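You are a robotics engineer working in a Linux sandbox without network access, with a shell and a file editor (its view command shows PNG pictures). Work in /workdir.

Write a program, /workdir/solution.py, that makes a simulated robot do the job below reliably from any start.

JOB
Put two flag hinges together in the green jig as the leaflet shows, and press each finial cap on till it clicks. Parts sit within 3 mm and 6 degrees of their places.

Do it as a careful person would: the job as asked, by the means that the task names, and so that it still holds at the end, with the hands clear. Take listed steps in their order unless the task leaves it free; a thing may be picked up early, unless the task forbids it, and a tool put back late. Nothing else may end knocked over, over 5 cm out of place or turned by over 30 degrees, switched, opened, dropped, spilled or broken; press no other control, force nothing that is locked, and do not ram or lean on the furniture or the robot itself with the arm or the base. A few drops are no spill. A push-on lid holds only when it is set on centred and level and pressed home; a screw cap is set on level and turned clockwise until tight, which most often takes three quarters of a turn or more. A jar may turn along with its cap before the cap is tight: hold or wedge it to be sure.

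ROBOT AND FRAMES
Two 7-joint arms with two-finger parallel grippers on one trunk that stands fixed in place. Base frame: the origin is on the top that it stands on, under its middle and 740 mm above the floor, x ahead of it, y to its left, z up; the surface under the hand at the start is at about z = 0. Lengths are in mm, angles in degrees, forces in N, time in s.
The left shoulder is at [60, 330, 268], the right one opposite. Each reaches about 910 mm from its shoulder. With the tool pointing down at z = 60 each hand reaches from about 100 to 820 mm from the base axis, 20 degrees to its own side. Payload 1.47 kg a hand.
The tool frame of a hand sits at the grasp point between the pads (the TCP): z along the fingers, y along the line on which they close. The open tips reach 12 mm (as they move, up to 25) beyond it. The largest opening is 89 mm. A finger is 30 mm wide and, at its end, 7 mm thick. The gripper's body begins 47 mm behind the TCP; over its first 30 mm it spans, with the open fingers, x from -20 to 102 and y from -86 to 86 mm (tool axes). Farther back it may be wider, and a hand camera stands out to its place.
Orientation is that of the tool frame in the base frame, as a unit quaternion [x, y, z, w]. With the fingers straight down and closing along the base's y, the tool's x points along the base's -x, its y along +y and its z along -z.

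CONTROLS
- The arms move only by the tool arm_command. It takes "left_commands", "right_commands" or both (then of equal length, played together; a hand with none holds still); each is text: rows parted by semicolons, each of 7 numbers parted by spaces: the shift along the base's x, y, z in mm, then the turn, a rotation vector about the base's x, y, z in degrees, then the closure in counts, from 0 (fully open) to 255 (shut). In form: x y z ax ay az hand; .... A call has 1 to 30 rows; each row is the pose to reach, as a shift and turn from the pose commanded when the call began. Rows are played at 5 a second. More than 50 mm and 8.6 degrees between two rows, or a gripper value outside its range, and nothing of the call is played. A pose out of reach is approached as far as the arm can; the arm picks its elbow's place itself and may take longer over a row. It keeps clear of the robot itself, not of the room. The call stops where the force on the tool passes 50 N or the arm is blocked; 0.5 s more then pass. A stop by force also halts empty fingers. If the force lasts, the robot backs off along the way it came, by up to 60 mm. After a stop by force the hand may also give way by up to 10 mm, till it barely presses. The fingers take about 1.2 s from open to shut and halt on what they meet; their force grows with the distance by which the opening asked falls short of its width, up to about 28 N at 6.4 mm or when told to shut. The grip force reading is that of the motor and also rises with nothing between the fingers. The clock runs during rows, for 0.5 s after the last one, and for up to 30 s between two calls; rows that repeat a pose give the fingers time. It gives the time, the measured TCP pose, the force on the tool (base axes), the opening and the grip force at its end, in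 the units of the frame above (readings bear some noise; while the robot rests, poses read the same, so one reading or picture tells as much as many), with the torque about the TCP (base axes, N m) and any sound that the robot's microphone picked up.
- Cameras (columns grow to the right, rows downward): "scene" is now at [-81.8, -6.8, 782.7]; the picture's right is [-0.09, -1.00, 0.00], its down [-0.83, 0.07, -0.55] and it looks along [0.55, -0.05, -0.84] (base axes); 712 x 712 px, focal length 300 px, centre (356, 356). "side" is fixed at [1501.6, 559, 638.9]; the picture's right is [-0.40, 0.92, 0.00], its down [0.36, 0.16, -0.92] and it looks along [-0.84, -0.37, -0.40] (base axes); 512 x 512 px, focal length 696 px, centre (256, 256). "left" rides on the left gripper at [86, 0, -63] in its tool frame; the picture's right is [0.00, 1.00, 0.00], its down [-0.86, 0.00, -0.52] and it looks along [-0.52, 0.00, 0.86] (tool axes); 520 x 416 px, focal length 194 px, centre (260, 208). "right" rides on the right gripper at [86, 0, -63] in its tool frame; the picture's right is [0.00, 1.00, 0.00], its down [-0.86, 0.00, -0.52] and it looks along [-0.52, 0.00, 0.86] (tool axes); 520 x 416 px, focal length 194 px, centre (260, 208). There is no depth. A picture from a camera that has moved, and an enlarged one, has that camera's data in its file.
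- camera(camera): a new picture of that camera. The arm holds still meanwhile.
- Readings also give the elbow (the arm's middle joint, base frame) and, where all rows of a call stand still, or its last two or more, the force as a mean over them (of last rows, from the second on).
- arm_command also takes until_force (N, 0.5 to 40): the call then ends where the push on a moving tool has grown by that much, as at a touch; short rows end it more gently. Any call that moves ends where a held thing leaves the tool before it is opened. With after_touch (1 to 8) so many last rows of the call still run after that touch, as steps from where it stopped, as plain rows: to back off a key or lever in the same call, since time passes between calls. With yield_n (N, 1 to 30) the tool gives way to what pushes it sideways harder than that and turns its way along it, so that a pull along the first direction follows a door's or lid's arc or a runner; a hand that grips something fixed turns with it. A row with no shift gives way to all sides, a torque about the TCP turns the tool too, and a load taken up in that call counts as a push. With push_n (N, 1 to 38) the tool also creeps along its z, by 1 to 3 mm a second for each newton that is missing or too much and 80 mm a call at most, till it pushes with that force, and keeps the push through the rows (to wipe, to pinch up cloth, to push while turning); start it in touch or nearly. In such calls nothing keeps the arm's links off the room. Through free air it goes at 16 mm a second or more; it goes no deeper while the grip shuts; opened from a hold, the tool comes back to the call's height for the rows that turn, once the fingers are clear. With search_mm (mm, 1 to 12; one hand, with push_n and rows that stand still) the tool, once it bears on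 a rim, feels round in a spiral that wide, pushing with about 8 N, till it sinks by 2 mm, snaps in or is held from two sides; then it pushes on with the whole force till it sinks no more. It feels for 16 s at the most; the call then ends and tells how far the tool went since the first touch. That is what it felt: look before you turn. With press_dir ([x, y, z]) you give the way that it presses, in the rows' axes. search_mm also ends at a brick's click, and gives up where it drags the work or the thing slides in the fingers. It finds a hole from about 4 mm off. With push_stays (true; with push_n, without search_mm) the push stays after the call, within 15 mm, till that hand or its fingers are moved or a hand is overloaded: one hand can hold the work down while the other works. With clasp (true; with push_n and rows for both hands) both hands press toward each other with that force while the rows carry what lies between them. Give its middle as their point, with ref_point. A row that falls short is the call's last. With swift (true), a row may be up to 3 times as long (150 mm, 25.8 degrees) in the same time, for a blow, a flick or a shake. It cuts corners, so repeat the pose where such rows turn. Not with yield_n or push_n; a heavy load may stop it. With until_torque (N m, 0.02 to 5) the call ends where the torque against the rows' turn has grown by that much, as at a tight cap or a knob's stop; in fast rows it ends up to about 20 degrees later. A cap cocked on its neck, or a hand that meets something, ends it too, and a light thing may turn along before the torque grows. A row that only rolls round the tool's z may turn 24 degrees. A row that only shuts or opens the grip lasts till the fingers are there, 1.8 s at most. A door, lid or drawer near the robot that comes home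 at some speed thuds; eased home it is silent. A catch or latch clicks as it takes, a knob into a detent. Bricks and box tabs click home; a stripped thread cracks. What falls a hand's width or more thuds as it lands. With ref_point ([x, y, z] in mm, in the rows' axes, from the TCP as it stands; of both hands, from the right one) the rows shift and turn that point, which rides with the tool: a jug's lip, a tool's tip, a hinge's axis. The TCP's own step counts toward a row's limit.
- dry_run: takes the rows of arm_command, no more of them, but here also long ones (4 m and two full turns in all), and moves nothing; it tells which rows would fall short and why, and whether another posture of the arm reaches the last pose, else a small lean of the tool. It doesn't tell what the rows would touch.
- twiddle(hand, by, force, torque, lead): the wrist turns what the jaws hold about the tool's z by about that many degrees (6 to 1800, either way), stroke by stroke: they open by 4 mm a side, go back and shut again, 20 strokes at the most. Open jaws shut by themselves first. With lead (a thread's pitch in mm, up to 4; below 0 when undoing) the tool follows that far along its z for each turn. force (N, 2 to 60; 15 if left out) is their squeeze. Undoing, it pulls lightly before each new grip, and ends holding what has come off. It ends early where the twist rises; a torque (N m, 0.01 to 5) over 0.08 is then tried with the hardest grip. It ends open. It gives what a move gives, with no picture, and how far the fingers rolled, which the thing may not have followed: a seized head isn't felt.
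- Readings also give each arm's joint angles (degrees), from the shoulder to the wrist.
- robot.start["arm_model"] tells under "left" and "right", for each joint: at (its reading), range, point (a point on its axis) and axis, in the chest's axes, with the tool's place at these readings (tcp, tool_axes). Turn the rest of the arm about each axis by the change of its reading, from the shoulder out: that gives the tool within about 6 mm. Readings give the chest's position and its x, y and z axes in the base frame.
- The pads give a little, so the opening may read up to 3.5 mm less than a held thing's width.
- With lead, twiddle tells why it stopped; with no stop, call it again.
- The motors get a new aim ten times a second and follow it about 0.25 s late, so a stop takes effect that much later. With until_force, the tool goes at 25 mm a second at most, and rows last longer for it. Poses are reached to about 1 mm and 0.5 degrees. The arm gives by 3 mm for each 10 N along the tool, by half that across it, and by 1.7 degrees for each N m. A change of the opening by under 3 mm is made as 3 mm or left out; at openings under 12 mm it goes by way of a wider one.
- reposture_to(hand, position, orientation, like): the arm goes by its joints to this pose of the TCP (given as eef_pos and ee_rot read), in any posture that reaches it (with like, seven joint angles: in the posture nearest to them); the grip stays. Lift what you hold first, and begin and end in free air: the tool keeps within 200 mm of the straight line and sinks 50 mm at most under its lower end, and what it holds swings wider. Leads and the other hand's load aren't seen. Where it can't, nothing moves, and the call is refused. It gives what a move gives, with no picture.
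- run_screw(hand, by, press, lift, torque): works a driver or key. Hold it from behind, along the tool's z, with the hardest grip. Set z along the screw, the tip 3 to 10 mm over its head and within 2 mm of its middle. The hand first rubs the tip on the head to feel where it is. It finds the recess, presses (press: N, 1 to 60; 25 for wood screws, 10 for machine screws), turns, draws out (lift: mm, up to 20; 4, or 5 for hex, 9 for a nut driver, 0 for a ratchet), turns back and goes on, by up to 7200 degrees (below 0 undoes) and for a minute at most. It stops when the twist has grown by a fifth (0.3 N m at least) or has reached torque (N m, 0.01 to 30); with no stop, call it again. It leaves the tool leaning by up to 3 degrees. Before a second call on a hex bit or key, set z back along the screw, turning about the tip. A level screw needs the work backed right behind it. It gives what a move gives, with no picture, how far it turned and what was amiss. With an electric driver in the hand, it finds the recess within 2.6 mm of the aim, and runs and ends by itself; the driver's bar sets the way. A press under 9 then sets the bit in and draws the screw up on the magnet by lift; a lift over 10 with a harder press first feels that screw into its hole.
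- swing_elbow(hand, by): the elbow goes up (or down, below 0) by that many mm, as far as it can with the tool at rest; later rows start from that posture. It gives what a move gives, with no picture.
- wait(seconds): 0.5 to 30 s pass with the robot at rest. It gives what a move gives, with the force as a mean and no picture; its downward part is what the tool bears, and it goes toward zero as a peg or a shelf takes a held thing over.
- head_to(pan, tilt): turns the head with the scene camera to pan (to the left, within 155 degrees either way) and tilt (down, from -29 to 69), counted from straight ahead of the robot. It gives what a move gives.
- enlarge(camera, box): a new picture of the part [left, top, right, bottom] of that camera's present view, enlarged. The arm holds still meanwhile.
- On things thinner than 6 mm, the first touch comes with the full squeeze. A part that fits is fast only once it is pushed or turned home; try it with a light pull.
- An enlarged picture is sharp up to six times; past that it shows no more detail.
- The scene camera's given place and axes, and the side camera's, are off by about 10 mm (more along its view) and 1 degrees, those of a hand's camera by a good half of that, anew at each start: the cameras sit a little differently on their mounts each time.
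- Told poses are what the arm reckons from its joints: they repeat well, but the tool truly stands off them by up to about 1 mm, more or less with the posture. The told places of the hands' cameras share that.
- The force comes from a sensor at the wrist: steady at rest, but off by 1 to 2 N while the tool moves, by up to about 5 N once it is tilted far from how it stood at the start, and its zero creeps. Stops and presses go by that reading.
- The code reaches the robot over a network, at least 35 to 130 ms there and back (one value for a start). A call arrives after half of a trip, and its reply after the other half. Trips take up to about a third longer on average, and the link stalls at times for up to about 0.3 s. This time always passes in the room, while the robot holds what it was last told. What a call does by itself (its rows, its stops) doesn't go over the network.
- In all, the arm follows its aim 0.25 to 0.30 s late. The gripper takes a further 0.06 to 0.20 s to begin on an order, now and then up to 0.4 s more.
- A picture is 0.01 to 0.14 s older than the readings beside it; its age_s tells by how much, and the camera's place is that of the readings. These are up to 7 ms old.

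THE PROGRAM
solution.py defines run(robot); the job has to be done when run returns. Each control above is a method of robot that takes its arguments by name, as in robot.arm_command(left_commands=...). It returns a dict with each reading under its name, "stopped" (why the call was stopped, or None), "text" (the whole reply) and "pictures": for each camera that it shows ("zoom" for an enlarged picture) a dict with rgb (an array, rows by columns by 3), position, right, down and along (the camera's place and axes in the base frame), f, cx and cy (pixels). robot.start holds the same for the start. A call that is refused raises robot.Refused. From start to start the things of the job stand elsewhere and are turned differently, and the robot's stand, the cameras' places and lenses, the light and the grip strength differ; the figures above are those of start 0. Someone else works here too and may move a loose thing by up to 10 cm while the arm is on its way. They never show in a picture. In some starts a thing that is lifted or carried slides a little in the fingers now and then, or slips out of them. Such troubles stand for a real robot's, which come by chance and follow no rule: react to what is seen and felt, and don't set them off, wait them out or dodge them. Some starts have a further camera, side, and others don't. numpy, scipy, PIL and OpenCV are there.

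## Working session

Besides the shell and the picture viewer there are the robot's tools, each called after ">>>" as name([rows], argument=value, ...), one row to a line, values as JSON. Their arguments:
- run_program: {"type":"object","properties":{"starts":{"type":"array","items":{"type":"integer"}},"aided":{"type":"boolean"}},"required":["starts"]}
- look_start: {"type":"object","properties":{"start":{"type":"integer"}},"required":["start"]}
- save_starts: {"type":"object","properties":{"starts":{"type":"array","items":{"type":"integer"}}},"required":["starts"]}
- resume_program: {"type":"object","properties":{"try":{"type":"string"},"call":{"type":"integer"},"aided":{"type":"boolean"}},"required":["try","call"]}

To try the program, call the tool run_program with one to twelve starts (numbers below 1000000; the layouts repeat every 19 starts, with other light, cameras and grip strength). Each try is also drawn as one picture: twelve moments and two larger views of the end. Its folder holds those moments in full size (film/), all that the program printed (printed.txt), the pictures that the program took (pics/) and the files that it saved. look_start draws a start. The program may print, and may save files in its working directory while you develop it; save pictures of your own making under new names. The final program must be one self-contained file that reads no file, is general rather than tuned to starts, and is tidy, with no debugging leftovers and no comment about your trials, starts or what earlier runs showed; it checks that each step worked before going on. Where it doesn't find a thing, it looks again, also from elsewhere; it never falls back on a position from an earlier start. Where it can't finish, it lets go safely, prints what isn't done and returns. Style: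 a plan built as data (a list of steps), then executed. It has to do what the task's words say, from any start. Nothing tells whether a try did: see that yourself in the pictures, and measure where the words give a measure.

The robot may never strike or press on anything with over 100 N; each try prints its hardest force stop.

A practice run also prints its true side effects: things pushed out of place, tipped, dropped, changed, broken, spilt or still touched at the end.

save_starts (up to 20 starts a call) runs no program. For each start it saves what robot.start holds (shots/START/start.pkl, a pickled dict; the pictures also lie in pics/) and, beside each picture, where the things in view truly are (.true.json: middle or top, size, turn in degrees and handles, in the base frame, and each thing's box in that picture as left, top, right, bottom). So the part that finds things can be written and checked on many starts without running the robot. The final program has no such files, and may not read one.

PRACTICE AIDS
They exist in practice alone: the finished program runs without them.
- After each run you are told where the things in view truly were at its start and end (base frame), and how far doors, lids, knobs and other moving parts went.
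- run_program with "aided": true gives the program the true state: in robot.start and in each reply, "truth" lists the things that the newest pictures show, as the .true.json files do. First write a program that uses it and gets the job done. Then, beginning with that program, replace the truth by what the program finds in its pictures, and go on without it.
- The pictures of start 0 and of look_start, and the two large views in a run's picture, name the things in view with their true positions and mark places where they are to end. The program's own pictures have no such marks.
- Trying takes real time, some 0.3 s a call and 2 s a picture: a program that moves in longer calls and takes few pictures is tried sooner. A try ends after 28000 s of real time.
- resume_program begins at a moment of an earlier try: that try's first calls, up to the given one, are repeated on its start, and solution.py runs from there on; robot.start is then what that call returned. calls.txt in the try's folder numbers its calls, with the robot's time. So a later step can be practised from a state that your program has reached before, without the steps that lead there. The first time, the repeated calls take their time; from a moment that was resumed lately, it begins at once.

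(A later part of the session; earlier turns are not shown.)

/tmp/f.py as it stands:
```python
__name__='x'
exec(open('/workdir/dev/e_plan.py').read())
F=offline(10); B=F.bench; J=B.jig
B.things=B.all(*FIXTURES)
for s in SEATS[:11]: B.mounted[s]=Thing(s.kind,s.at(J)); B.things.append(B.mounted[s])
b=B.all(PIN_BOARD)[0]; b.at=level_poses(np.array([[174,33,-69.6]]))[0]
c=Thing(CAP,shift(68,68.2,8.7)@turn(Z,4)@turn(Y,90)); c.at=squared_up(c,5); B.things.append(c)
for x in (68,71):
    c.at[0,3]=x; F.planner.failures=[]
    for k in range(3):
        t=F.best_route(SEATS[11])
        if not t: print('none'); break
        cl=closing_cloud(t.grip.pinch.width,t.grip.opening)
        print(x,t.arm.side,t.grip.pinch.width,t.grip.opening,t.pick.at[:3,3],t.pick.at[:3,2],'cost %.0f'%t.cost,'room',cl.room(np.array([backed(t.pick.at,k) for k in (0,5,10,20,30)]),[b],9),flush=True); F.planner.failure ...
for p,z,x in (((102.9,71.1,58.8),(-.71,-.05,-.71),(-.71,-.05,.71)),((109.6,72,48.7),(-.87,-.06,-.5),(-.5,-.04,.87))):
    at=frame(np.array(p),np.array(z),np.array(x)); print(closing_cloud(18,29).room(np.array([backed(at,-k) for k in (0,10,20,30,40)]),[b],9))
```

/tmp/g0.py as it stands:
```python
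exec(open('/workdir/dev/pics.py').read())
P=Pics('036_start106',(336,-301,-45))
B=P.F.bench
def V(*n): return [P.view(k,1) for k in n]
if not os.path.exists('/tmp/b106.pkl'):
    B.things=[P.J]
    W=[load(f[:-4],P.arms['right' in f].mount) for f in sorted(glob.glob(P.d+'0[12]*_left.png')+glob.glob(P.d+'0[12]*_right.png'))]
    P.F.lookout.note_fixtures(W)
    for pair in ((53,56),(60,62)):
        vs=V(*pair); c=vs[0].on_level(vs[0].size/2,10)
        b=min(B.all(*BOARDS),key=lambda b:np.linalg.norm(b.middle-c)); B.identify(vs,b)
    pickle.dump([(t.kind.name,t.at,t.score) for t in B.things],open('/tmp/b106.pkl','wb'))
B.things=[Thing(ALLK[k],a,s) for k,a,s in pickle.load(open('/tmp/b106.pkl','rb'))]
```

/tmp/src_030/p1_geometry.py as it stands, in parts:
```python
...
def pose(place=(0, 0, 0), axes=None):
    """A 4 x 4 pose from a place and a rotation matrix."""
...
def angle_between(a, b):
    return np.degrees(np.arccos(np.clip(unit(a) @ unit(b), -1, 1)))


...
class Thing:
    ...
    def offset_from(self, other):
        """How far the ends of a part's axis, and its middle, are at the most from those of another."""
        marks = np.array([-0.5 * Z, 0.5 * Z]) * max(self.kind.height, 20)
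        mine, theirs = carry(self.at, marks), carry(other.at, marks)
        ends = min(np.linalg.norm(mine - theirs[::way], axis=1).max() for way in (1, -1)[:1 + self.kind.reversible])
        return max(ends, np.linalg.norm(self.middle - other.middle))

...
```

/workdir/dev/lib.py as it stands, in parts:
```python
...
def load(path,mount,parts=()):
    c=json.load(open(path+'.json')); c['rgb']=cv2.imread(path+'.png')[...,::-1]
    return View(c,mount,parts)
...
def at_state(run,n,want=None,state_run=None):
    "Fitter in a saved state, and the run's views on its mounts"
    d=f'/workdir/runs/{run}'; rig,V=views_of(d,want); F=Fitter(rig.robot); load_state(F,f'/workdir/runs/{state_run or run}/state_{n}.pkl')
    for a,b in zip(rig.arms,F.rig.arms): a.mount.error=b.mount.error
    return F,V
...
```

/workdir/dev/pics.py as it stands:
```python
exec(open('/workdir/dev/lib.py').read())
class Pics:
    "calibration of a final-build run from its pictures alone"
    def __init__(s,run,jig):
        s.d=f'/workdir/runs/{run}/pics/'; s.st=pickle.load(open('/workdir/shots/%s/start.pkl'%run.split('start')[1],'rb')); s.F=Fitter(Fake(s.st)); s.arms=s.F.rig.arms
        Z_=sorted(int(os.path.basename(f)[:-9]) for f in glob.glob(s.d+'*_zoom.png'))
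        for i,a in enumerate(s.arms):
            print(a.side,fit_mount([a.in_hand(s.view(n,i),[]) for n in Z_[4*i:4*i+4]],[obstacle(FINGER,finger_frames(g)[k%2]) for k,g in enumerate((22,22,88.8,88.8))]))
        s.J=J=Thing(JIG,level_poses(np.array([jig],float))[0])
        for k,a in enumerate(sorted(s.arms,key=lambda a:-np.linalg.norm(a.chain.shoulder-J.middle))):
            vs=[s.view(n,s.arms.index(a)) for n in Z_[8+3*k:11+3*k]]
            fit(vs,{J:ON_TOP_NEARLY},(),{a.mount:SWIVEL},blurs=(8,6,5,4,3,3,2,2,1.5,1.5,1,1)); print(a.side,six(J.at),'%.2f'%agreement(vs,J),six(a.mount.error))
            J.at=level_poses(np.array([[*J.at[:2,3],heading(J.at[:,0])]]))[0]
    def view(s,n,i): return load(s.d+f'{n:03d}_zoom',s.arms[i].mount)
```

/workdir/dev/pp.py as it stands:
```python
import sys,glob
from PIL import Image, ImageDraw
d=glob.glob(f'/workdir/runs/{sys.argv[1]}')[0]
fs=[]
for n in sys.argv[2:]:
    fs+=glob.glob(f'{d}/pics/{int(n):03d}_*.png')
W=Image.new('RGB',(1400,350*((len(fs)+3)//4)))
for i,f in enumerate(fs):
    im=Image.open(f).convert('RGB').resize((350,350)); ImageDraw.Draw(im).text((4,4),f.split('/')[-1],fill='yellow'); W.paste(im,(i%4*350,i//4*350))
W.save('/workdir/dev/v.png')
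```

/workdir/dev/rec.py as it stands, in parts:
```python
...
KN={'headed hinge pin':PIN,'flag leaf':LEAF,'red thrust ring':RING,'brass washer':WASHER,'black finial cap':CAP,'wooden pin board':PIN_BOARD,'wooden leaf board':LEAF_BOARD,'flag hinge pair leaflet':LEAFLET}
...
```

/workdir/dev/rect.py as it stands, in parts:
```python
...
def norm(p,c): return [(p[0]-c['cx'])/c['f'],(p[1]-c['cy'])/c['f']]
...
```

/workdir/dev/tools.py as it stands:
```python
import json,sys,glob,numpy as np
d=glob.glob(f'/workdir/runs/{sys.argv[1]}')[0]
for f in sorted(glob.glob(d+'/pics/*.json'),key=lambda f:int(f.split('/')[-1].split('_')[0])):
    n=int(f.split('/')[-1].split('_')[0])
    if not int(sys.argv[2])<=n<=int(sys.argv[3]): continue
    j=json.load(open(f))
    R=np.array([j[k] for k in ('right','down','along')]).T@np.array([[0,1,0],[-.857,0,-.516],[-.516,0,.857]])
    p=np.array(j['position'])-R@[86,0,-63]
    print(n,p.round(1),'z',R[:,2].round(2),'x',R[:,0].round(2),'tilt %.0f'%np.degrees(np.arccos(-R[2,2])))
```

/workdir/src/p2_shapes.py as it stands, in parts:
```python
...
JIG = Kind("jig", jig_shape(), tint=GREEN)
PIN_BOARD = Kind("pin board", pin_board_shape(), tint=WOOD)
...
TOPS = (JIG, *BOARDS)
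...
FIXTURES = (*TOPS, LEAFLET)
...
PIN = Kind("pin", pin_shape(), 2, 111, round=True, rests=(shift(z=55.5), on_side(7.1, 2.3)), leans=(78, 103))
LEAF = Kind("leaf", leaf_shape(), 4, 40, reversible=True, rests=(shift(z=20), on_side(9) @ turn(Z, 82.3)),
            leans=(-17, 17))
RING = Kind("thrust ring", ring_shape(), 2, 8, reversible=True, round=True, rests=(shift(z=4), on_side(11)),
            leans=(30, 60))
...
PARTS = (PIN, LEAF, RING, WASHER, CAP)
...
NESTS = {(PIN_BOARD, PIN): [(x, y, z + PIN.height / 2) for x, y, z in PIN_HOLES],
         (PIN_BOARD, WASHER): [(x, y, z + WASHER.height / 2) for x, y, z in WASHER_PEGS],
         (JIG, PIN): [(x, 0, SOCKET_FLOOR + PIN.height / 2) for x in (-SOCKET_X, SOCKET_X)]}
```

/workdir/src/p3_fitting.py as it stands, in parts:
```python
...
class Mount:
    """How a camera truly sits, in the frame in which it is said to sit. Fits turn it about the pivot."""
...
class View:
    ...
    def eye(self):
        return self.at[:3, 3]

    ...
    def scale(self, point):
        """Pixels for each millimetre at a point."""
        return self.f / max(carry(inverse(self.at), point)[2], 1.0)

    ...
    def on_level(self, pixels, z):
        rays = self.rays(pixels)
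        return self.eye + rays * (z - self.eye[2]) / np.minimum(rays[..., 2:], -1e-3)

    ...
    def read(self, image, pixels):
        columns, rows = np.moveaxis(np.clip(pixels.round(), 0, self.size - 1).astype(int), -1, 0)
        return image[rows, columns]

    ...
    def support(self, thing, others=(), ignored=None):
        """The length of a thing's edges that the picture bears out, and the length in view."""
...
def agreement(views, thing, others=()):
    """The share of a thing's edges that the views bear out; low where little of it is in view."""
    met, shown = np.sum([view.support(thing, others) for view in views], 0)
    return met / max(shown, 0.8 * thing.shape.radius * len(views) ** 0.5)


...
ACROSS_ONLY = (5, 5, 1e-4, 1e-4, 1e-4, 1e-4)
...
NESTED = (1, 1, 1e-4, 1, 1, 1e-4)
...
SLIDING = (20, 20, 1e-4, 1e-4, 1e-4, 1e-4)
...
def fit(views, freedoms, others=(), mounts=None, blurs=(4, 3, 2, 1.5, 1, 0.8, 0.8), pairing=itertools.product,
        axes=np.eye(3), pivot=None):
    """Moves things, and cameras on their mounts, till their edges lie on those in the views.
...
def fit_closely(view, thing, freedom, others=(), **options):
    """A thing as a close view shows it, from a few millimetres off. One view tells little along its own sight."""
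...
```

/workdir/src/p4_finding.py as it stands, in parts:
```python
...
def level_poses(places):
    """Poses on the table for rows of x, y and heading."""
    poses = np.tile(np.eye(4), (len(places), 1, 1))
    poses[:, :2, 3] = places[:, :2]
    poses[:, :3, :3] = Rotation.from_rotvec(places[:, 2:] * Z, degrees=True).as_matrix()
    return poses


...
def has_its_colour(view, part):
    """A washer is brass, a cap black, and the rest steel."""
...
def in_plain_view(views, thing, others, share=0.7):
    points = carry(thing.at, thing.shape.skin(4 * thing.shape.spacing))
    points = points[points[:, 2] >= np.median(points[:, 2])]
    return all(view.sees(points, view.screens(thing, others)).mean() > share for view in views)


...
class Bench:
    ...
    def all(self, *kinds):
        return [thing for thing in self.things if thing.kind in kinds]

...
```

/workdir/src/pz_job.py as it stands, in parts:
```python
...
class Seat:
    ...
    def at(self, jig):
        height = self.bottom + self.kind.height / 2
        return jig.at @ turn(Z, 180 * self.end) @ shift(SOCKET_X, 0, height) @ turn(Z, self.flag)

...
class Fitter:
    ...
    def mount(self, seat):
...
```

```bash
cd /workdir; export OMP_NUM_THREADS=1; cat runs/036_start106/pics/056_zoom.json; echo; cat > /tmp/g9.py <<'E'
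exec(open('/tmp/g0.py').read())
top=B.all(PIN_BOARD)[0]; top.at=level_poses(np.array([[533,-497.5,-45]]))[0]; J=B.jig; J.at=level_poses(np.array([[335,-299.5,-45]]))[0]
N=(53,56,65,66,67,69,79,80,108,111,161,162,164,167,169,181,214,217,302,305,313,316,350,352)
for n in N:
    v=P.view(n,1); m=Mount(); m.error=v.mount.error; v.mount=m; a0=v.at; c=v.on_level(v.size/2,10)
    fit([v],{J:(1e-4,)*6,top:(1e-4,)*6},B.things,{m:(1,1,1,1,1,1)},blurs=(8,6,5,4,3,3,2,2,1.5,1.5,1,1))
    print(n,v.picture.get('age_s'),'eye',v.told[:3,3],'right',v.told[:3,0],'shift',v.on_level(v.size/2,10)[:2]-c[:2],'%.2f'%(sum(v.support(t,B.things)[0] for t in (J,top))/max(1,sum(v.support(t,B.things)[1] for t in (J,top)))))
E
python3 /tmp/g9.py | tail -n +5
```

```text
{"position": [365.7, -663.2, 364.3], "right": [-0.5885, -0.5852, -0.5579], "down": [-0.8038, 0.4981, 0.3253], "along": [0.0875, 0.6399, -0.7635], "f": 493.5, "cx": 262.5, "cy": 427.2, "age_s": 0.051}Traceback (most recent call last):
  File "/tmp/g9.py", line 6, in <module>
    fit([v],{J:(1e-4,)*6,top:(1e-4,)*6},B.things,{m:(1,1,1,1,1,1)},blurs=(8,6,5,4,3,3,2,2,1.5,1.5,1,1))
    ~~~^^^^^^^^^^^^^^^^^^^^^^^^^^^^^^^^^^^^^^^^^^^^^^^^^^^^^^^^^^^^^^^^^^^^^^^^^^^^^^^^^^^^^^^^^^^^^^^^
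  File "/workdir/src/p3_fitting.py", line 230, in fit
    mount.error = nudge(step[slots[mount]], mount.pivot) @ mount.error
                  ~~~~~^^^^^^^^^^^^^^^^^^^^^^^^^^^^^^^^^
  File "/workdir/src/p3_fitting.py", line 188, in nudge
    return pose(about + twist[:3], cv2.Rodrigues(twist[3:])[0]) @ pose(-about)
                                                                       ^^^^^^
TypeError: bad operand type for unary -: 'tuple'
```

```bash
cd /workdir; export OMP_NUM_THREADS=1; sed -i 's/m=Mount();/m=Mount(np.zeros(3));/' /tmp/g9.py; python3 /tmp/g9.py | tail -n +5
```

```text
53 0.041 eye [ 531.9 -498.8  436.8] right [-0.01 -1.   -0.  ] shift [1.49 0.81] 0.91
56 0.051 eye [ 365.7 -663.2  364.3] right [-0.59 -0.59 -0.56] shift [ 0.16 -0.51] 0.91
65 0.03 eye [ 336.1 -301.9  480.3] right [ 1. -0. -0.] shift [-1.06  1.32] 0.84
66 0.03 eye [ 336.1 -302.   480.4] right [ 1. -0. -0.] shift [-1.78  0.75] 0.89
67 0.04 eye [ 336.1 -302.1  480.4] right [ 1. -0. -0.] shift [-2.22  1.59] 0.90
69 0.029 eye [ 521.2 -488.   399.4] right [ 0.59 -0.59 -0.56] shift [-0.07  1.64] 0.80
79 0.034 eye [ 482.  -447.2  479.9] right [-0.71 -0.71  0.  ] shift [ 2.71 -0.41] 0.89
80 0.025 eye [ 482.1 -447.1  479.8] right [-0.71 -0.71  0.  ] shift [2.34 0.2 ] 0.85
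108 0.028 eye [ 627.2 -590.3  479.9] right [ 0. -1.  0.] shift [2.01 0.8 ] 0.89
111 0.022 eye [ 440.2 -776.5  399.6] right [-0.59 -0.58 -0.56] shift [ 0.39 -1.37] 0.88
161 0.049 eye [ 337.4 -446.9  390.2] right [ 0.71 -0.71  0.  ] shift [-0.89  1.07] 0.81
162 0.039 eye [ 337.5 -446.9  390.1] right [ 0.71 -0.71  0.  ] shift [-1.12  0.21] 0.77
164 0.04 eye [ 336.8 -660.   324.7] right [-0.   -0.83 -0.56] shift [-0.2   0.31] 0.80
167 0.044 eye [ 482.  -302.4  389.2] right [ 1. -0.  0.] shift [-1.14  1.72] 0.77
169 0.05 eye [ 482.2 -513.7  324.2] right [ 0.64 -0.64 -0.43] shift [-1.22  1.34] 0.75
181 0.035 eye [ 482.8 -592.8  390. ] right [ 0.7  -0.71 -0.  ] shift [-1.01  1.3 ] 0.83
214 0.022 eye [ 627.2 -447.3  389.3] right [ 1. -0. -0.] shift [-0.96  1.75] 0.83
217 0.027 eye [ 627.3 -234.3  324.6] right [ 1. -0.  0.] shift [-0.24  2.58] 0.84
302 0.031 eye [ 334.8 -302.3  480.5] right [-1.  0.  0.] shift [ 2.54 -0.97] 0.84
305 0.045 eye [335.7 -39.6 399.5] right [-0.64 -0.64  0.43] shift [3.21 3.15] 0.79
313 0.045 eye [ 480.8 -447.3  479.6] right [-0.71 -0.71 -0.  ] shift [ 2.74 -0.37] 0.89
316 0.02 eye [ 482.  -182.7  399.7] right [ 0.   -0.83  0.56] shift [3.17 3.2 ] 0.87
350 0.022 eye [ 626.6 -592.7  480.8] right [-0.71 -0.7   0.  ] shift [ 2.87 -0.67] 0.90
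352 0.043 eye [ 627.5 -329.5  400. ] right [-0.   -0.83  0.56] shift [3.3  2.98] 0.95
```

```bash
cd /workdir; export OMP_NUM_THREADS=1; cat runs/036_start105/printed.txt; time timeout 500 python3 /tmp/f.py; ls runs/036_start105/pics | tail -2; python3 dev/tools.py 036_start105 430 900 | awk '{print}' | tail -42 | cut -c1-110
```

```text
Trying to put the pin of hinge 2 in its place: the pin has slipped out of the fingers.
Trying to put the lower leaf of hinge 1 in its place: the leaf has slid too far in the fingers.
Trying to put the lower leaf of hinge 1 in its place: the lower leaf is not seen in its place.
Trying to put the cap of hinge 1 in its place: the cap is not seen where it was.
Trying to put the cap of hinge 2 in its place: the fingers met something on their way to the cap.
Trying to put the cap of hinge 2 in its place: the fingers met something on their way to the cap.
Trying to put the cap of hinge 2 in its place: the fingers met something on their way to the cap.
Trying to put the cap of hinge 2 in its place: the fingers met something on their way to the cap.
Trying to put the cap of hinge 2 in its place: the fingers met something on their way to the cap.
Trying to put the cap of hinge 2 in its place: the fingers met something on their way to the cap.
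Trying to put the cap of hinge 2 in its place: the cap is not seen where it was.
Trying to put the cap of hinge 2 in its place: the fingers met something on their way to the cap.
Not done: put the cap of hinge 2 in its place.
Not done: press the cap of hinge 1 on till it clicks.
Not done: press the cap of hinge 2 on till it clicks.
Not done: see that hinge 1 is whole.
Not done: see that hinge 2 is whole.
68 left 18 29 [71.49 68.44 30.51] [-0.71 -0.05 -0.71] cost 19 room [0.92 1.13 1.34 1.65 8.38]
68 left 18 23 [72.18 68.49 29.02] [-0.86 -0.06 -0.5 ] cost 23 room [-0.06  0.09  0.21  0.51  3.16]
68 left 18 29 [71.49 68.44 30.51] [-0.71 -0.05 -0.71] cost 27 room [0.92 1.13 1.34 1.65 8.38]
71 left 18 29 [69.38 68.09 31.04] [-0.71 -0.05 -0.71] cost 36 room [2.21 2.21 2.26 2.45 8.91]
71 left 18 29 [69.38 68.09 31.04] [-0.71 -0.05 -0.71] cost 44 room [2.21 2.21 2.26 2.45 8.91]
71 left 18 29 [69.38 68.09 31.04] [-0.71 -0.05 -0.71] cost 68 room [2.21 2.21 2.26 2.45 8.91]
[ 9.    8.39  1.33 -0.82 -0.42]
[ 7.8   2.85 -1.41 -0.91 -0.41]
627_zoom.json
627_zoom.png
504 [ 378.7 -122.1  101.1] z [ 0.12  0.69 -0.71] x [0.12 0.7  0.7 ] tilt 45
506 [385.4 -80.2  58.6] z [ 0.12  0.69 -0.71] x [0.12 0.7  0.7 ] tilt 45
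509 [ 390.8 -125.8  224.5] z [-0.    0.14 -0.99] x [0.   0.99 0.14] tilt 8
511 [489.8 -33.5 214.7] z [-0.42 -0.26 -0.87] x [-0.11  0.96 -0.24] tilt 30
513 [ 326.6 -200.3  224.6] z [ 0.1   0.1  -0.99] x [0.7  0.7  0.14] tilt 8
515 [ 481.1 -130.9  215.4] z [-0.41 -0.27 -0.87] x [-0.12  0.96 -0.24] tilt 29
522 [ 377.8 -209.1  110.5] z [ 0.05  0.61 -0.79] x [-0.06 -0.79 -0.61] tilt 37
524 [ 382.1 -173.1   63.7] z [ 0.05  0.61 -0.79] x [-0.07 -0.79 -0.61] tilt 38
531 [259.  311.  175.3] z [ 0.21  0.76 -0.61] x [0.16 0.59 0.79] tilt 52
532 [259.1 310.9 175.3] z [ 0.21  0.76 -0.61] x [0.16 0.59 0.79] tilt 52
537 [247.2 270.2 189.5] z [ 0.2   0.76 -0.62] x [0.16 0.6  0.79] tilt 52
541 [145.   74.7 101.6] z [-0.71 -0.04 -0.71] x [-0.71 -0.05  0.71] tilt 45
543 [102.9  71.1  58.8] z [-0.71 -0.05 -0.71] x [-0.71 -0.05  0.71] tilt 45
547 [145.9  68.2 224.9] z [-0.14 -0.   -0.99] x [-0.99  0.    0.14] tilt 8
549 [231.    9.8 160.3] z [-0.63  0.11 -0.77] x [-0.45  0.76  0.47] tilt 39
552 [161.2  77.4  79.4] z [-0.86 -0.07 -0.5 ] x [-0.5  -0.04  0.87] tilt 60
554 [109.6  72.   48.7] z [-0.87 -0.06 -0.5 ] x [-0.5  -0.04  0.87] tilt 60
558 [146.4  68.  224.5] z [-0.14 -0.   -0.99] x [-0.99  0.    0.14] tilt 8
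560 [231.2  10.2 160.3] z [-0.63  0.1  -0.77] x [-0.44  0.77  0.47] tilt 40
564 [144.8  76.2 101.5] z [-0.71 -0.06 -0.71] x [-0.7  -0.06  0.71] tilt 45
566 [101.5  70.4  58.7] z [-0.7  -0.04 -0.71] x [-0.71 -0.05  0.7 ] tilt 45
570 [145.8  67.9 224.7] z [-0.14  0.   -0.99] x [-0.99  0.    0.14] tilt 8
572 [230.3   9.3 161.3] z [-0.63  0.11 -0.77] x [-0.45  0.76  0.47] tilt 40
575 [160.3  75.7  78.9] z [-0.86 -0.06 -0.5 ] x [-0.5  -0.03  0.87] tilt 60
577 [108.6  71.1  48.8] z [-0.87 -0.05 -0.5 ] x [-0.5  -0.03  0.87] tilt 60
581 [145.4  67.7 224.6] z [-0.14  0.   -0.99] x [-0.99  0.    0.14] tilt 8
583 [230.    9.5 160.8] z [-0.63  0.11 -0.77] x [-0.45  0.76  0.47] tilt 39
587 [ 79.2  88.7 125.1] z [-0.17 -0.19 -0.97] x [ 0.65  0.71 -0.26] tilt 15
589 [67.8 75.9 66.9] z [-0.18 -0.19 -0.97] x [ 0.65  0.71 -0.26] tilt 15
593 [116.1  13.7 224.7] z [-0.1   0.1  -0.99] x [-0.7   0.7   0.14] tilt 8
595 [183.3  -8.1 188.4] z [-0.56  0.14 -0.82] x [0.08 0.99 0.11] tilt 35
599 [ 66.2  73.6 127.9] z [-0.05 -0.12 -0.99] x [ 0.38  0.92 -0.13] tilt 7
601 [61.1 66.6 68.6] z [-0.05 -0.12 -0.99] x [ 0.38  0.91 -0.13] tilt 8
605 [116.9  12.5 224.6] z [-0.1   0.1  -0.99] x [-0.7   0.7   0.14] tilt 8
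607 [182.6  -8.5 188.2] z [-0.55  0.14 -0.82] x [0.08 0.99 0.11] tilt 35
611 [ 79.7  88.1 125.6] z [-0.18 -0.19 -0.97] x [ 0.66  0.71 -0.26] tilt 15
614 [118.   13.7 224.8] z [-0.1   0.1  -0.99] x [-0.7   0.7   0.14] tilt 8
616 [184.9  -8.2 188.6] z [-0.56  0.14 -0.82] x [0.08 0.99 0.11] tilt 35
619 [ 79.8  87.5 125.3] z [-0.17 -0.19 -0.97] x [ 0.65  0.71 -0.26] tilt 15
621 [68.  76.2 67.5] z [-0.17 -0.2  -0.97] x [ 0.64  0.72 -0.26] tilt 15
625 [116.   13.  225.4] z [-0.1   0.09 -0.99] x [-0.7   0.7   0.14] tilt 8
627 [183.1  -8.4 188.5] z [-0.56  0.14 -0.82] x [0.08 0.99 0.11] tilt 35
real	0m55.680s
user	0m55.537s
sys	0m0.122s
/workdir/dev/tools.py:9: RuntimeWarning: invalid value encountered in arccos
  print(n,p.round(1),'z',R[:,2].round(2),'x',R[:,0].round(2),'tilt %.0f'%np.degrees(np.arccos(-R[2,2])))
```

```bash
cd /workdir; python3 dev/pp.py 036_start105 541 543 547 549 589 593 601 625; cat dev/t_job.py; cat dev/rec.py; grep -n "class Cloud" -A32 src/*.py | cut -d- -f3-; grep -n "def skin" -A14 src/p1*.py | cut -d- -f2-; grep -n "^TRUNK\|^KEPT_FREE\|^FINGER" -A4 src/p2*.py
```

```text
run=recorded(job)


# ---- development recorder
import pickle, time, contextlib, traceback
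np.set_printoptions(precision=1, suppress=True, linewidth=170)
def six(T): return np.r_[T[:3,3],Rotation.from_matrix(T[:3,:3]).as_rotvec(degrees=True)]
class Recorder:
    def __init__(s, robot):
        s._r=robot; s.start=robot.start; s.Refused=robot.Refused; s.n=0; s.f=open('rec.pkl','wb'); s.c=open('cmds.txt','w')
        pickle.dump(robot.start,s.f); s.truth=None; s.seen={}
    def __getattr__(s, name):
        def call(**kw):
            try: r=getattr(s._r,name)(**kw)
            except s.Refused as e:
                pickle.dump((name,kw,str(e)),s.f); print('REFUSED',name,str(e)[:200]); raise
            s.n+=1
            if r.get('truth'): s.truth=r['truth']; s.seen.update({(t['name'],*np.round(np.array(t['centre'])/4)):t for t in s.truth})
            slim={**r,'pictures':{k:{**p,'rgb':cv2.imencode('.png',p['rgb'],[cv2.IMWRITE_PNG_COMPRESSION,1])[1]} for k,p in r.get('pictures',{}).items()}}
            pickle.dump((name,kw,slim),s.f); s.f.flush()
            h=kw.get('hand') or ('left' if 'left_commands' in kw else 'right' if 'right_commands' in kw else None)
            if h:
                rows=kw.get(h+'_commands','').split(';')
                extra=[l for l in r['text'].split('\n') if not l.startswith(('left','right','time_s','chest','head pan'))]
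                print(s.n,r['time_s'],name[:4],h[0],len(rows),rows[-1],{k:v for k,v in kw.items() if k in('until_force','push_n','search_mm','yield_n')} or '','->',r[h+'_eef_pos'],'F',r[h+'_contact_force'],'gap',r[h+'_finger_gap'],r[h+'_gripper_force'],'dq %.0f'%np.abs(np.subtract(kw['like'],r[h+'_joint angles'])).max() if 'like' in kw else '','STOP' if r['stopped'] else '',' '.join(extra)[:400],file=s.c)
            else: print(s.n,name,kw,file=s.c)
            s.c.flush()
            return r
        return call
def recorded(main):
    def run(robot):
        t=time.time()
        with contextlib.redirect_stdout(open('out.txt','w',buffering=1)):
            try: main(Recorder(robot))
            except Exception: print(traceback.format_exc())
            print('wall %.0f cpu %.0f'%(time.time()-t,time.process_time()))
    return run
KN={'headed hinge pin':PIN,'flag leaf':LEAF,'red thrust ring':RING,'brass washer':WASHER,'black finial cap':CAP,'wooden pin board':PIN_BOARD,'wooden leaf board':LEAF_BOARD,'flag hinge pair leaflet':LEAFLET}
def desc(t): return '%s %s tilt %.0f s%.1f'%(t.kind.name,t.middle.round(1),angle_between(t.at[:3,2],Z),t.score)
def compare(robot,bench):
    for t in bench.things:
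        c=[x for x in robot.seen.values() if KN.get(x['name']) is t.kind]
        if c: x=min(c,key=lambda x:np.linalg.norm(x['centre']-t.middle)); print(desc(t),'| off',(t.middle-x['centre']).round(1),'tilt',x.get('tilt'))
        else: print(desc(t))
ROBOT=None
def log(*a): print('  ',ROBOT.n if ROBOT else '',*a)
def log_transfer(t):
    log('transfer',t.arm.side,desc(t.part),'w',t.grip.pinch.width,t.grip.opening,'hold',inverse(t.grip.at)[:3,3],'tilts %.0f %.0f'%tuple(np.sign(s.at[2,0]+1e-6)*angle_between(s.at[:3,2],-Z) for s in(t.pick,t.put)),'cost %.1f'%t.cost,'to',t.end[:3,3].round(),'cpu %.0f'%time.process_time())
ALLK={k.name:k for k in PARTS+FIXTURES}
def save_state(F):
    b=F.bench; n=F.rig.robot.n
    pickle.dump(dict(things=[(t.kind.name,t.at,t.score) for t in b.things],mounted={SEATS.index(k):b.things.index(t) for k,t in b.mounted.items()},
        errors=[a.mount.error for a in F.rig.arms],closure=[a.closure for a in F.rig.arms],working=[a.side for a in F.mover.working],n=n,extra=getattr(F,'pressed',None),
        parked={a.side:[(t.at,[(s.at,s.half,s.round) for s in t.shape.solids]) for t in v] for a,v in F.mover.parked.items()},
        readings={k:v for k,v in F.rig.readings.items() if k not in('pictures','truth')}),open(f'state_{n}.pkl','wb'))
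def load_state(F,path):
    d=pickle.load(open(path,'rb')); b=F.bench
    b.things=[Thing(ALLK[k],a,sc) for k,a,sc in d['things']]; b.mounted={SEATS[k]:b.things[i] for k,i in d['mounted'].items()}
    for a,e,c in zip(F.rig.arms,d['errors'],d['closure']):
        a.mount.error=e; a.closure=c; F.mover.parked[a]=[]
        for at,so in d['parked'][a.side]:
            sh=Shape(1); sh.solids=[Solid(*x) for x in so]; F.mover.parked[a].append(obstacle(sh,at))
    F.rig.readings.update(d['readings']); F.mover.working=[a for a in F.rig.arms if a.side in d['working']]; F.rig.robot.n=d['n']
    for a in F.rig.arms: a.aim=a.at
def fitter(robot,resume=None):
    global ROBOT
    ROBOT=robot
    if resume: robot.start=pickle.load(open(f'/workdir/runs/{resume[0]}/rec.pkl','rb')); robot.f.seek(0); robot.f.truncate(); pickle.dump({**robot.start,'first':resume[1]},robot.f)
    F=Fitter(robot)
    if resume: load_state(F,f'/workdir/runs/{resume[0]}/state_{resume[1]}.pkl')
    return F
def log_step(F,step):
    print('==',F.rig.robot.n,step.title,F.rig.readings['time_s'])
    if F.bench.all(JIG): F.pressed=PLAN.index(step); save_state(F)
    if step is PLAN[2]: compare(F.rig.robot,F.bench)
def job(robot,resume=None):
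    F=fitter(robot,resume); steps=list(PLAN)
    if resume:
        steps=steps[pickle.load(open(f'/workdir/runs/{resume[0]}/state_{resume[1]}.pkl','rb'))['extra'] or resume[2]:]
        F.lookout.examined=set(F.bench.things)
    while steps and perform(F,steps[0]): steps.pop(0)
    F.stand_clear()
    print('RESULT',"Not done: "+steps[0].title if steps else 'ok',F.rig.readings['time_s'],'clicks',F.rig.clicks)
def log_load(arm,load):
    if ROBOT: pickle.dump((ROBOT.n,load.kind.name,load.at,arm.grip.pinch.width),open('loads.pkl','ab'))
src/p1_geometry.py:318:class Cloud:
    """Points on a moving body, in groups that each need so much room."""

    def __init__(self, *groups):
        self.points = np.concatenate([points for points, _ in groups])
        self.needs = np.concatenate([np.full(len(points), need) for points, need in groups])
        cells, cell_of = np.unique(np.round(self.points / 16), axis=0, return_inverse=True)
        self.cells, self.cell_of = 16 * cells, cell_of.ravel()

    def room(self, poses, obstacles, enough):
        """The room that is to spare at each pose, up to enough."""
        axes, places = poses[:, :3, :3], poses[:, :3, 3]
        enough_for_all = enough + self.needs.max()
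        coarse = clearance(self.cells @ axes.transpose(0, 2, 1) + places[:, None], obstacles, enough_for_all + 14)
        i, j = np.nonzero(coarse[:, self.cell_of] - 14 - self.needs < enough)
        points = np.einsum("nij,nj->ni", axes[i], self.points[j]) + places[i]
        room = np.full(len(poses), float(enough))
        np.minimum.at(room, i, clearance(points, obstacles, enough_for_all) - self.needs[j])
        return room
98:    def skin(self, spacing):
        """Points all over its surface, no farther apart than spacing."""
        ticks = [np.linspace(-1, 1, max(int(np.ceil(2 * h / spacing)), 2 * self.round) + 1) for h in self.half]
        grid = np.stack(np.meshgrid(*ticks), -1).reshape(-1, 3)
        grid = grid[np.abs(grid).max(1) > 0.999]
        if self.round:
            grid[:, :2] = unit(grid[:, :2]) * np.abs(grid[:, :2]).max(1, keepdims=True)
        return carry(self.at, grid * self.half)

    def hides(self, points, eye, grow):
        """Which of the points this solid, grown a little, hides from the eye."""
        p = (points - self.at[:3, 3]) @ self.at[:3, :3]
        d = (eye - points) @ self.at[:3, :3] + 1e-9
        half = self.half + grow
        ends = np.stack([(-half - p) / d, (half - p) / d])
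-
221:    def skin(self, spacing):
        return np.concatenate([s.skin(spacing) for s in self.solids])

    def clearance(self, points):
        return np.min([s.clearance(points) for s in self.solids], 0)

    def hides(self, points, eye, grow):
        return np.any([s.hides(points, eye, grow) for s in self.solids], 0)

    def edges(self, eye):
        """All edge points and tangents for this eye, and which of them it sees."""
        points, tangents, normal_a, normal_b = self.creases.transpose(1, 0, 2)
        sight = unit(eye - points)
        away, toward = np.sort([(sight * normal_a).sum(1), (sight * normal_b).sum(1)], 0)
        found = [(points, tangents, (toward > 0.03) & ((away < 0.03) | ~self.rounded))]
140:FINGER = finger_shape()
141-BRACKET = np.array([(x, side * np.interp(x, (19, 102), (45, 18)), z)    # the room between the palm and the camera
142-                    for x, side, z in grid(np.linspace(19, 102, 11), np.linspace(-1, 1, 9), np.arange(-47, -90, -10))
143-                    if z == -47 or abs(side) == 1])
144:TRUNK = [obstacle(shape) for shape in trunk_shapes()]
145:KEPT_FREE = [obstacle(Shape(1).tube(88, 0, 50).tube(80, 50, 100).tube(72, 100, 160).tube(76, 160, 334), shift(60, y))
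146-             for y in (-330, 330)]              # the robot does not let a hand come nearer to the foot of an arm
147-HEAD = obstacle(Shape(1).tube(110, 660, 840), shift(-140, 0))
148-
149-PIN = Kind("pin", pin_shape(), 2, 111, round=True, rests=(shift(z=55.5), on_side(7.1, 2.3)), leans=(78, 103))
```

View /workdir/dev/v.png

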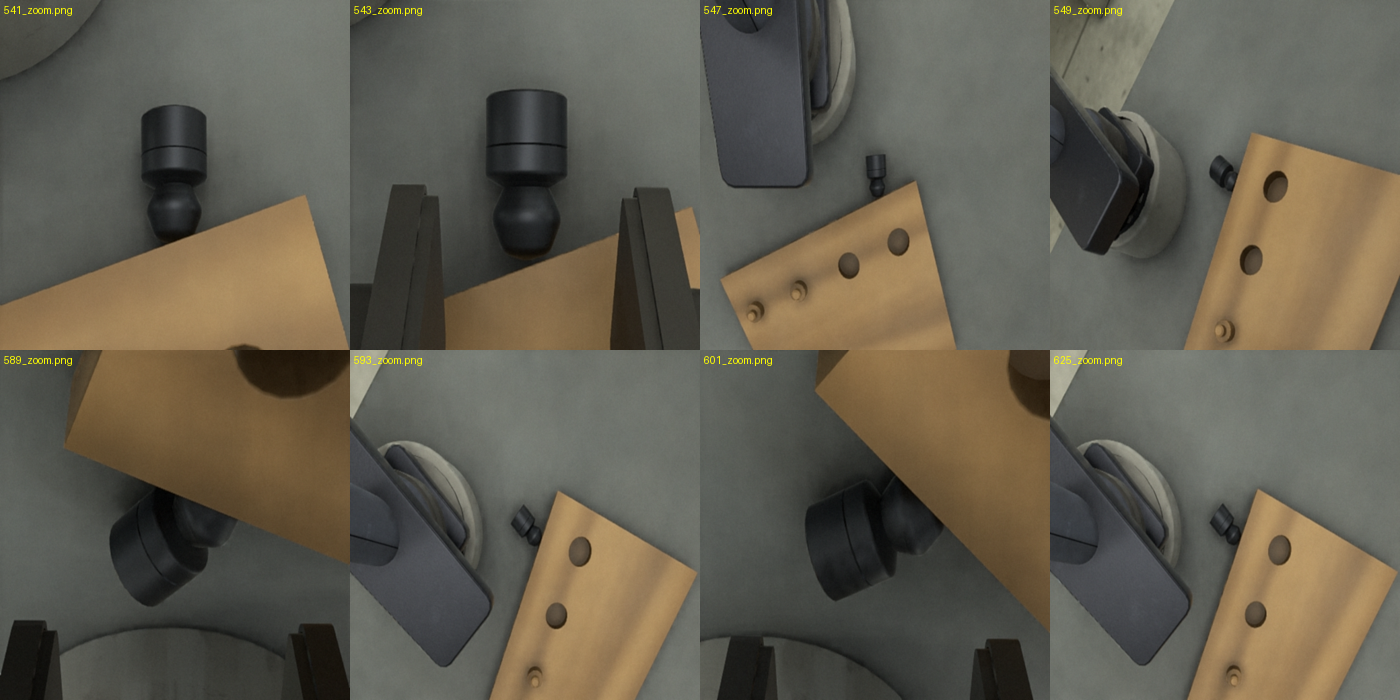

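```bash
cd /workdir; export OMP_NUM_THREADS=1; cat > /tmp/g10.py <<'E'
exec(open('/workdir/dev/lib.py').read())
R=[]
for d in sorted(glob.glob('/workdir/runs/03[0-2]_*')+glob.glob('/workdir/runs/02[7-9]_*')):
    run=os.path.basename(d)
    S=sorted(int(x.split('_')[-1][:-4]) for x in glob.glob(d+'/state_*'))
    if not S: continue
    F,W=at_state(run,S[-1]); b=F.bench; b.things=b.all(*FIXTURES)
    W=[v for v in W.values() if v.arm and not v.whole and v.truth and v.n>40 and v.size[1]/2/v.scale(v.on_level(v.size/2,10))>110 and v.eye[2]>200]
    C=[v.on_level(v.size/2,10) for v in W]; pairs=[]; used=set()
    for i in range(len(W)):
        for j in range(i+1,min(i+12,len(W))):
            if i not in used and j not in used and np.linalg.norm(C[i]-C[j])<20 and W[j].n-W[i].n<30: pairs.append([W[i],W[j]]); used|={i,j}
    for vs in pairs:
        for top in b.all(*TOPS):
            if not in_plain_view(vs,top,(),.2): continue
            a0=top.at
            if top.kind is not JIG: fit(vs,{top:(2,2,1e-4,1e-4,1e-4,1)},b.things)
            for kind in PARTS:
                for nest in NESTS.get((top.kind,kind),()):
                    part=Thing(kind,top.at@pose(nest))
                    if in_plain_view(vs,part,b.things,.6):
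                        true=any(KN.get(t['name']) is kind and np.linalg.norm(t['centre']-part.middle)<9 for v in vs for t in v.truth)
                        if top.kind is JIG and any(KN.get(t['name']) in (LEAF,RING) and np.linalg.norm((t['centre']-part.middle)[:2])<35 for v in vs for t in v.truth): continue
                        fit(vs,{part:NESTED if kind is PIN else SLIDING},b.things)
                        one=[fit_closely(v,part,ACROSS_ONLY,b.things) for v in vs]
                        R.append((top.kind.name,kind.name,true,agreement(vs,part,b.things),[o.score*(o.offset_from(part)<3) for o in one],any(has_its_colour(v,part) for v in vs),max(angle_between(v.eye-part.middle,Z) for v in vs),run,vs[0].n))
            top.at=a0
    pickle.dump(R,open('/tmp/nests.pkl','wb'))
E
time timeout 500 python3 /tmp/g10.py; cat > /tmp/g11.py <<'E'
import pickle,numpy as np
np.set_printoptions(precision=2,suppress=True,linewidth=200)
R=pickle.load(open('/tmp/nests.pkl','rb'))
for key in sorted({r[:3] for r in R}):
  for lo,hi in ((0,55),(55,90)):
    L=[r for r in R if r[:3]==key and lo<=r[6]<hi]
    if not L: continue
    q=[0,2,5,10,50] if key[2] else [50,90,98,100]
    print(key,lo,len(L),'colour %.2f'%np.mean([r[5] for r in L]),'joint',np.percentile([r[3] for r in L],q),'mean',np.percentile([np.mean(r[4]) for r in L],q),'max',np.percentile([max(r[4]) for r in L],q))
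E
python3 /tmp/g11.py
```

```text
('jig', 'pin', False) 0 259 colour 1.00 joint [0.23 0.34 0.38 0.45] mean [0.19 0.31 0.38 0.41] max [0.28 0.38 0.43 0.59]
('jig', 'pin', False) 55 4 colour 1.00 joint [0.11 0.18 0.18 0.19] mean [0.06 0.07 0.07 0.07] max [0.09 0.13 0.14 0.14]
('jig', 'pin', True) 0 20 colour 1.00 joint [0.33 0.37 0.42 0.5  0.72] mean [0.26 0.32 0.4  0.51 0.72] max [0.27 0.34 0.44 0.6  0.77]
('jig', 'pin', True) 55 1 colour 1.00 joint [0.66 0.66 0.66 0.66 0.66] mean [0.66 0.66 0.66 0.66 0.66] max [0.7 0.7 0.7 0.7 0.7]
('pin board', 'pin', False) 0 50 colour 1.00 joint [0.13 0.21 0.24 0.24] mean [0.13 0.2  0.24 0.24] max [0.21 0.29 0.33 0.36]
('pin board', 'pin', False) 55 6 colour 1.00 joint [0.17 0.3  0.39 0.42] mean [0.12 0.19 0.19 0.19] max [0.14 0.21 0.21 0.21]
('pin board', 'pin', True) 0 210 colour 1.00 joint [0.45 0.52 0.55 0.58 0.7 ] mean [0.33 0.4  0.53 0.57 0.68] max [0.48 0.56 0.61 0.65 0.78]
('pin board', 'pin', True) 55 3 colour 1.00 joint [0.72 0.73 0.73 0.74 0.8 ] mean [0.71 0.71 0.71 0.72 0.78] max [0.71 0.71 0.72 0.73 0.81]
('pin board', 'washer', False) 0 35 colour 0.00 joint [0.16 0.23 0.33 0.34] mean [0.12 0.23 0.34 0.36] max [0.19 0.32 0.41 0.42]
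('pin board', 'washer', True) 0 231 colour 1.00 joint [0.53 0.56 0.62 0.68 0.83] mean [0.47 0.66 0.7  0.79 0.87] max [0.59 0.8  0.82 0.85 0.94]
('pin board', 'washer', True) 55 15 colour 0.93 joint [0.15 0.16 0.19 0.25 0.57] mean [0.   0.07 0.18 0.27 0.46] max [0.   0.08 0.2  0.3  0.58]
real	2m2.412s
user	2m0.995s
sys	0m1.278s
```

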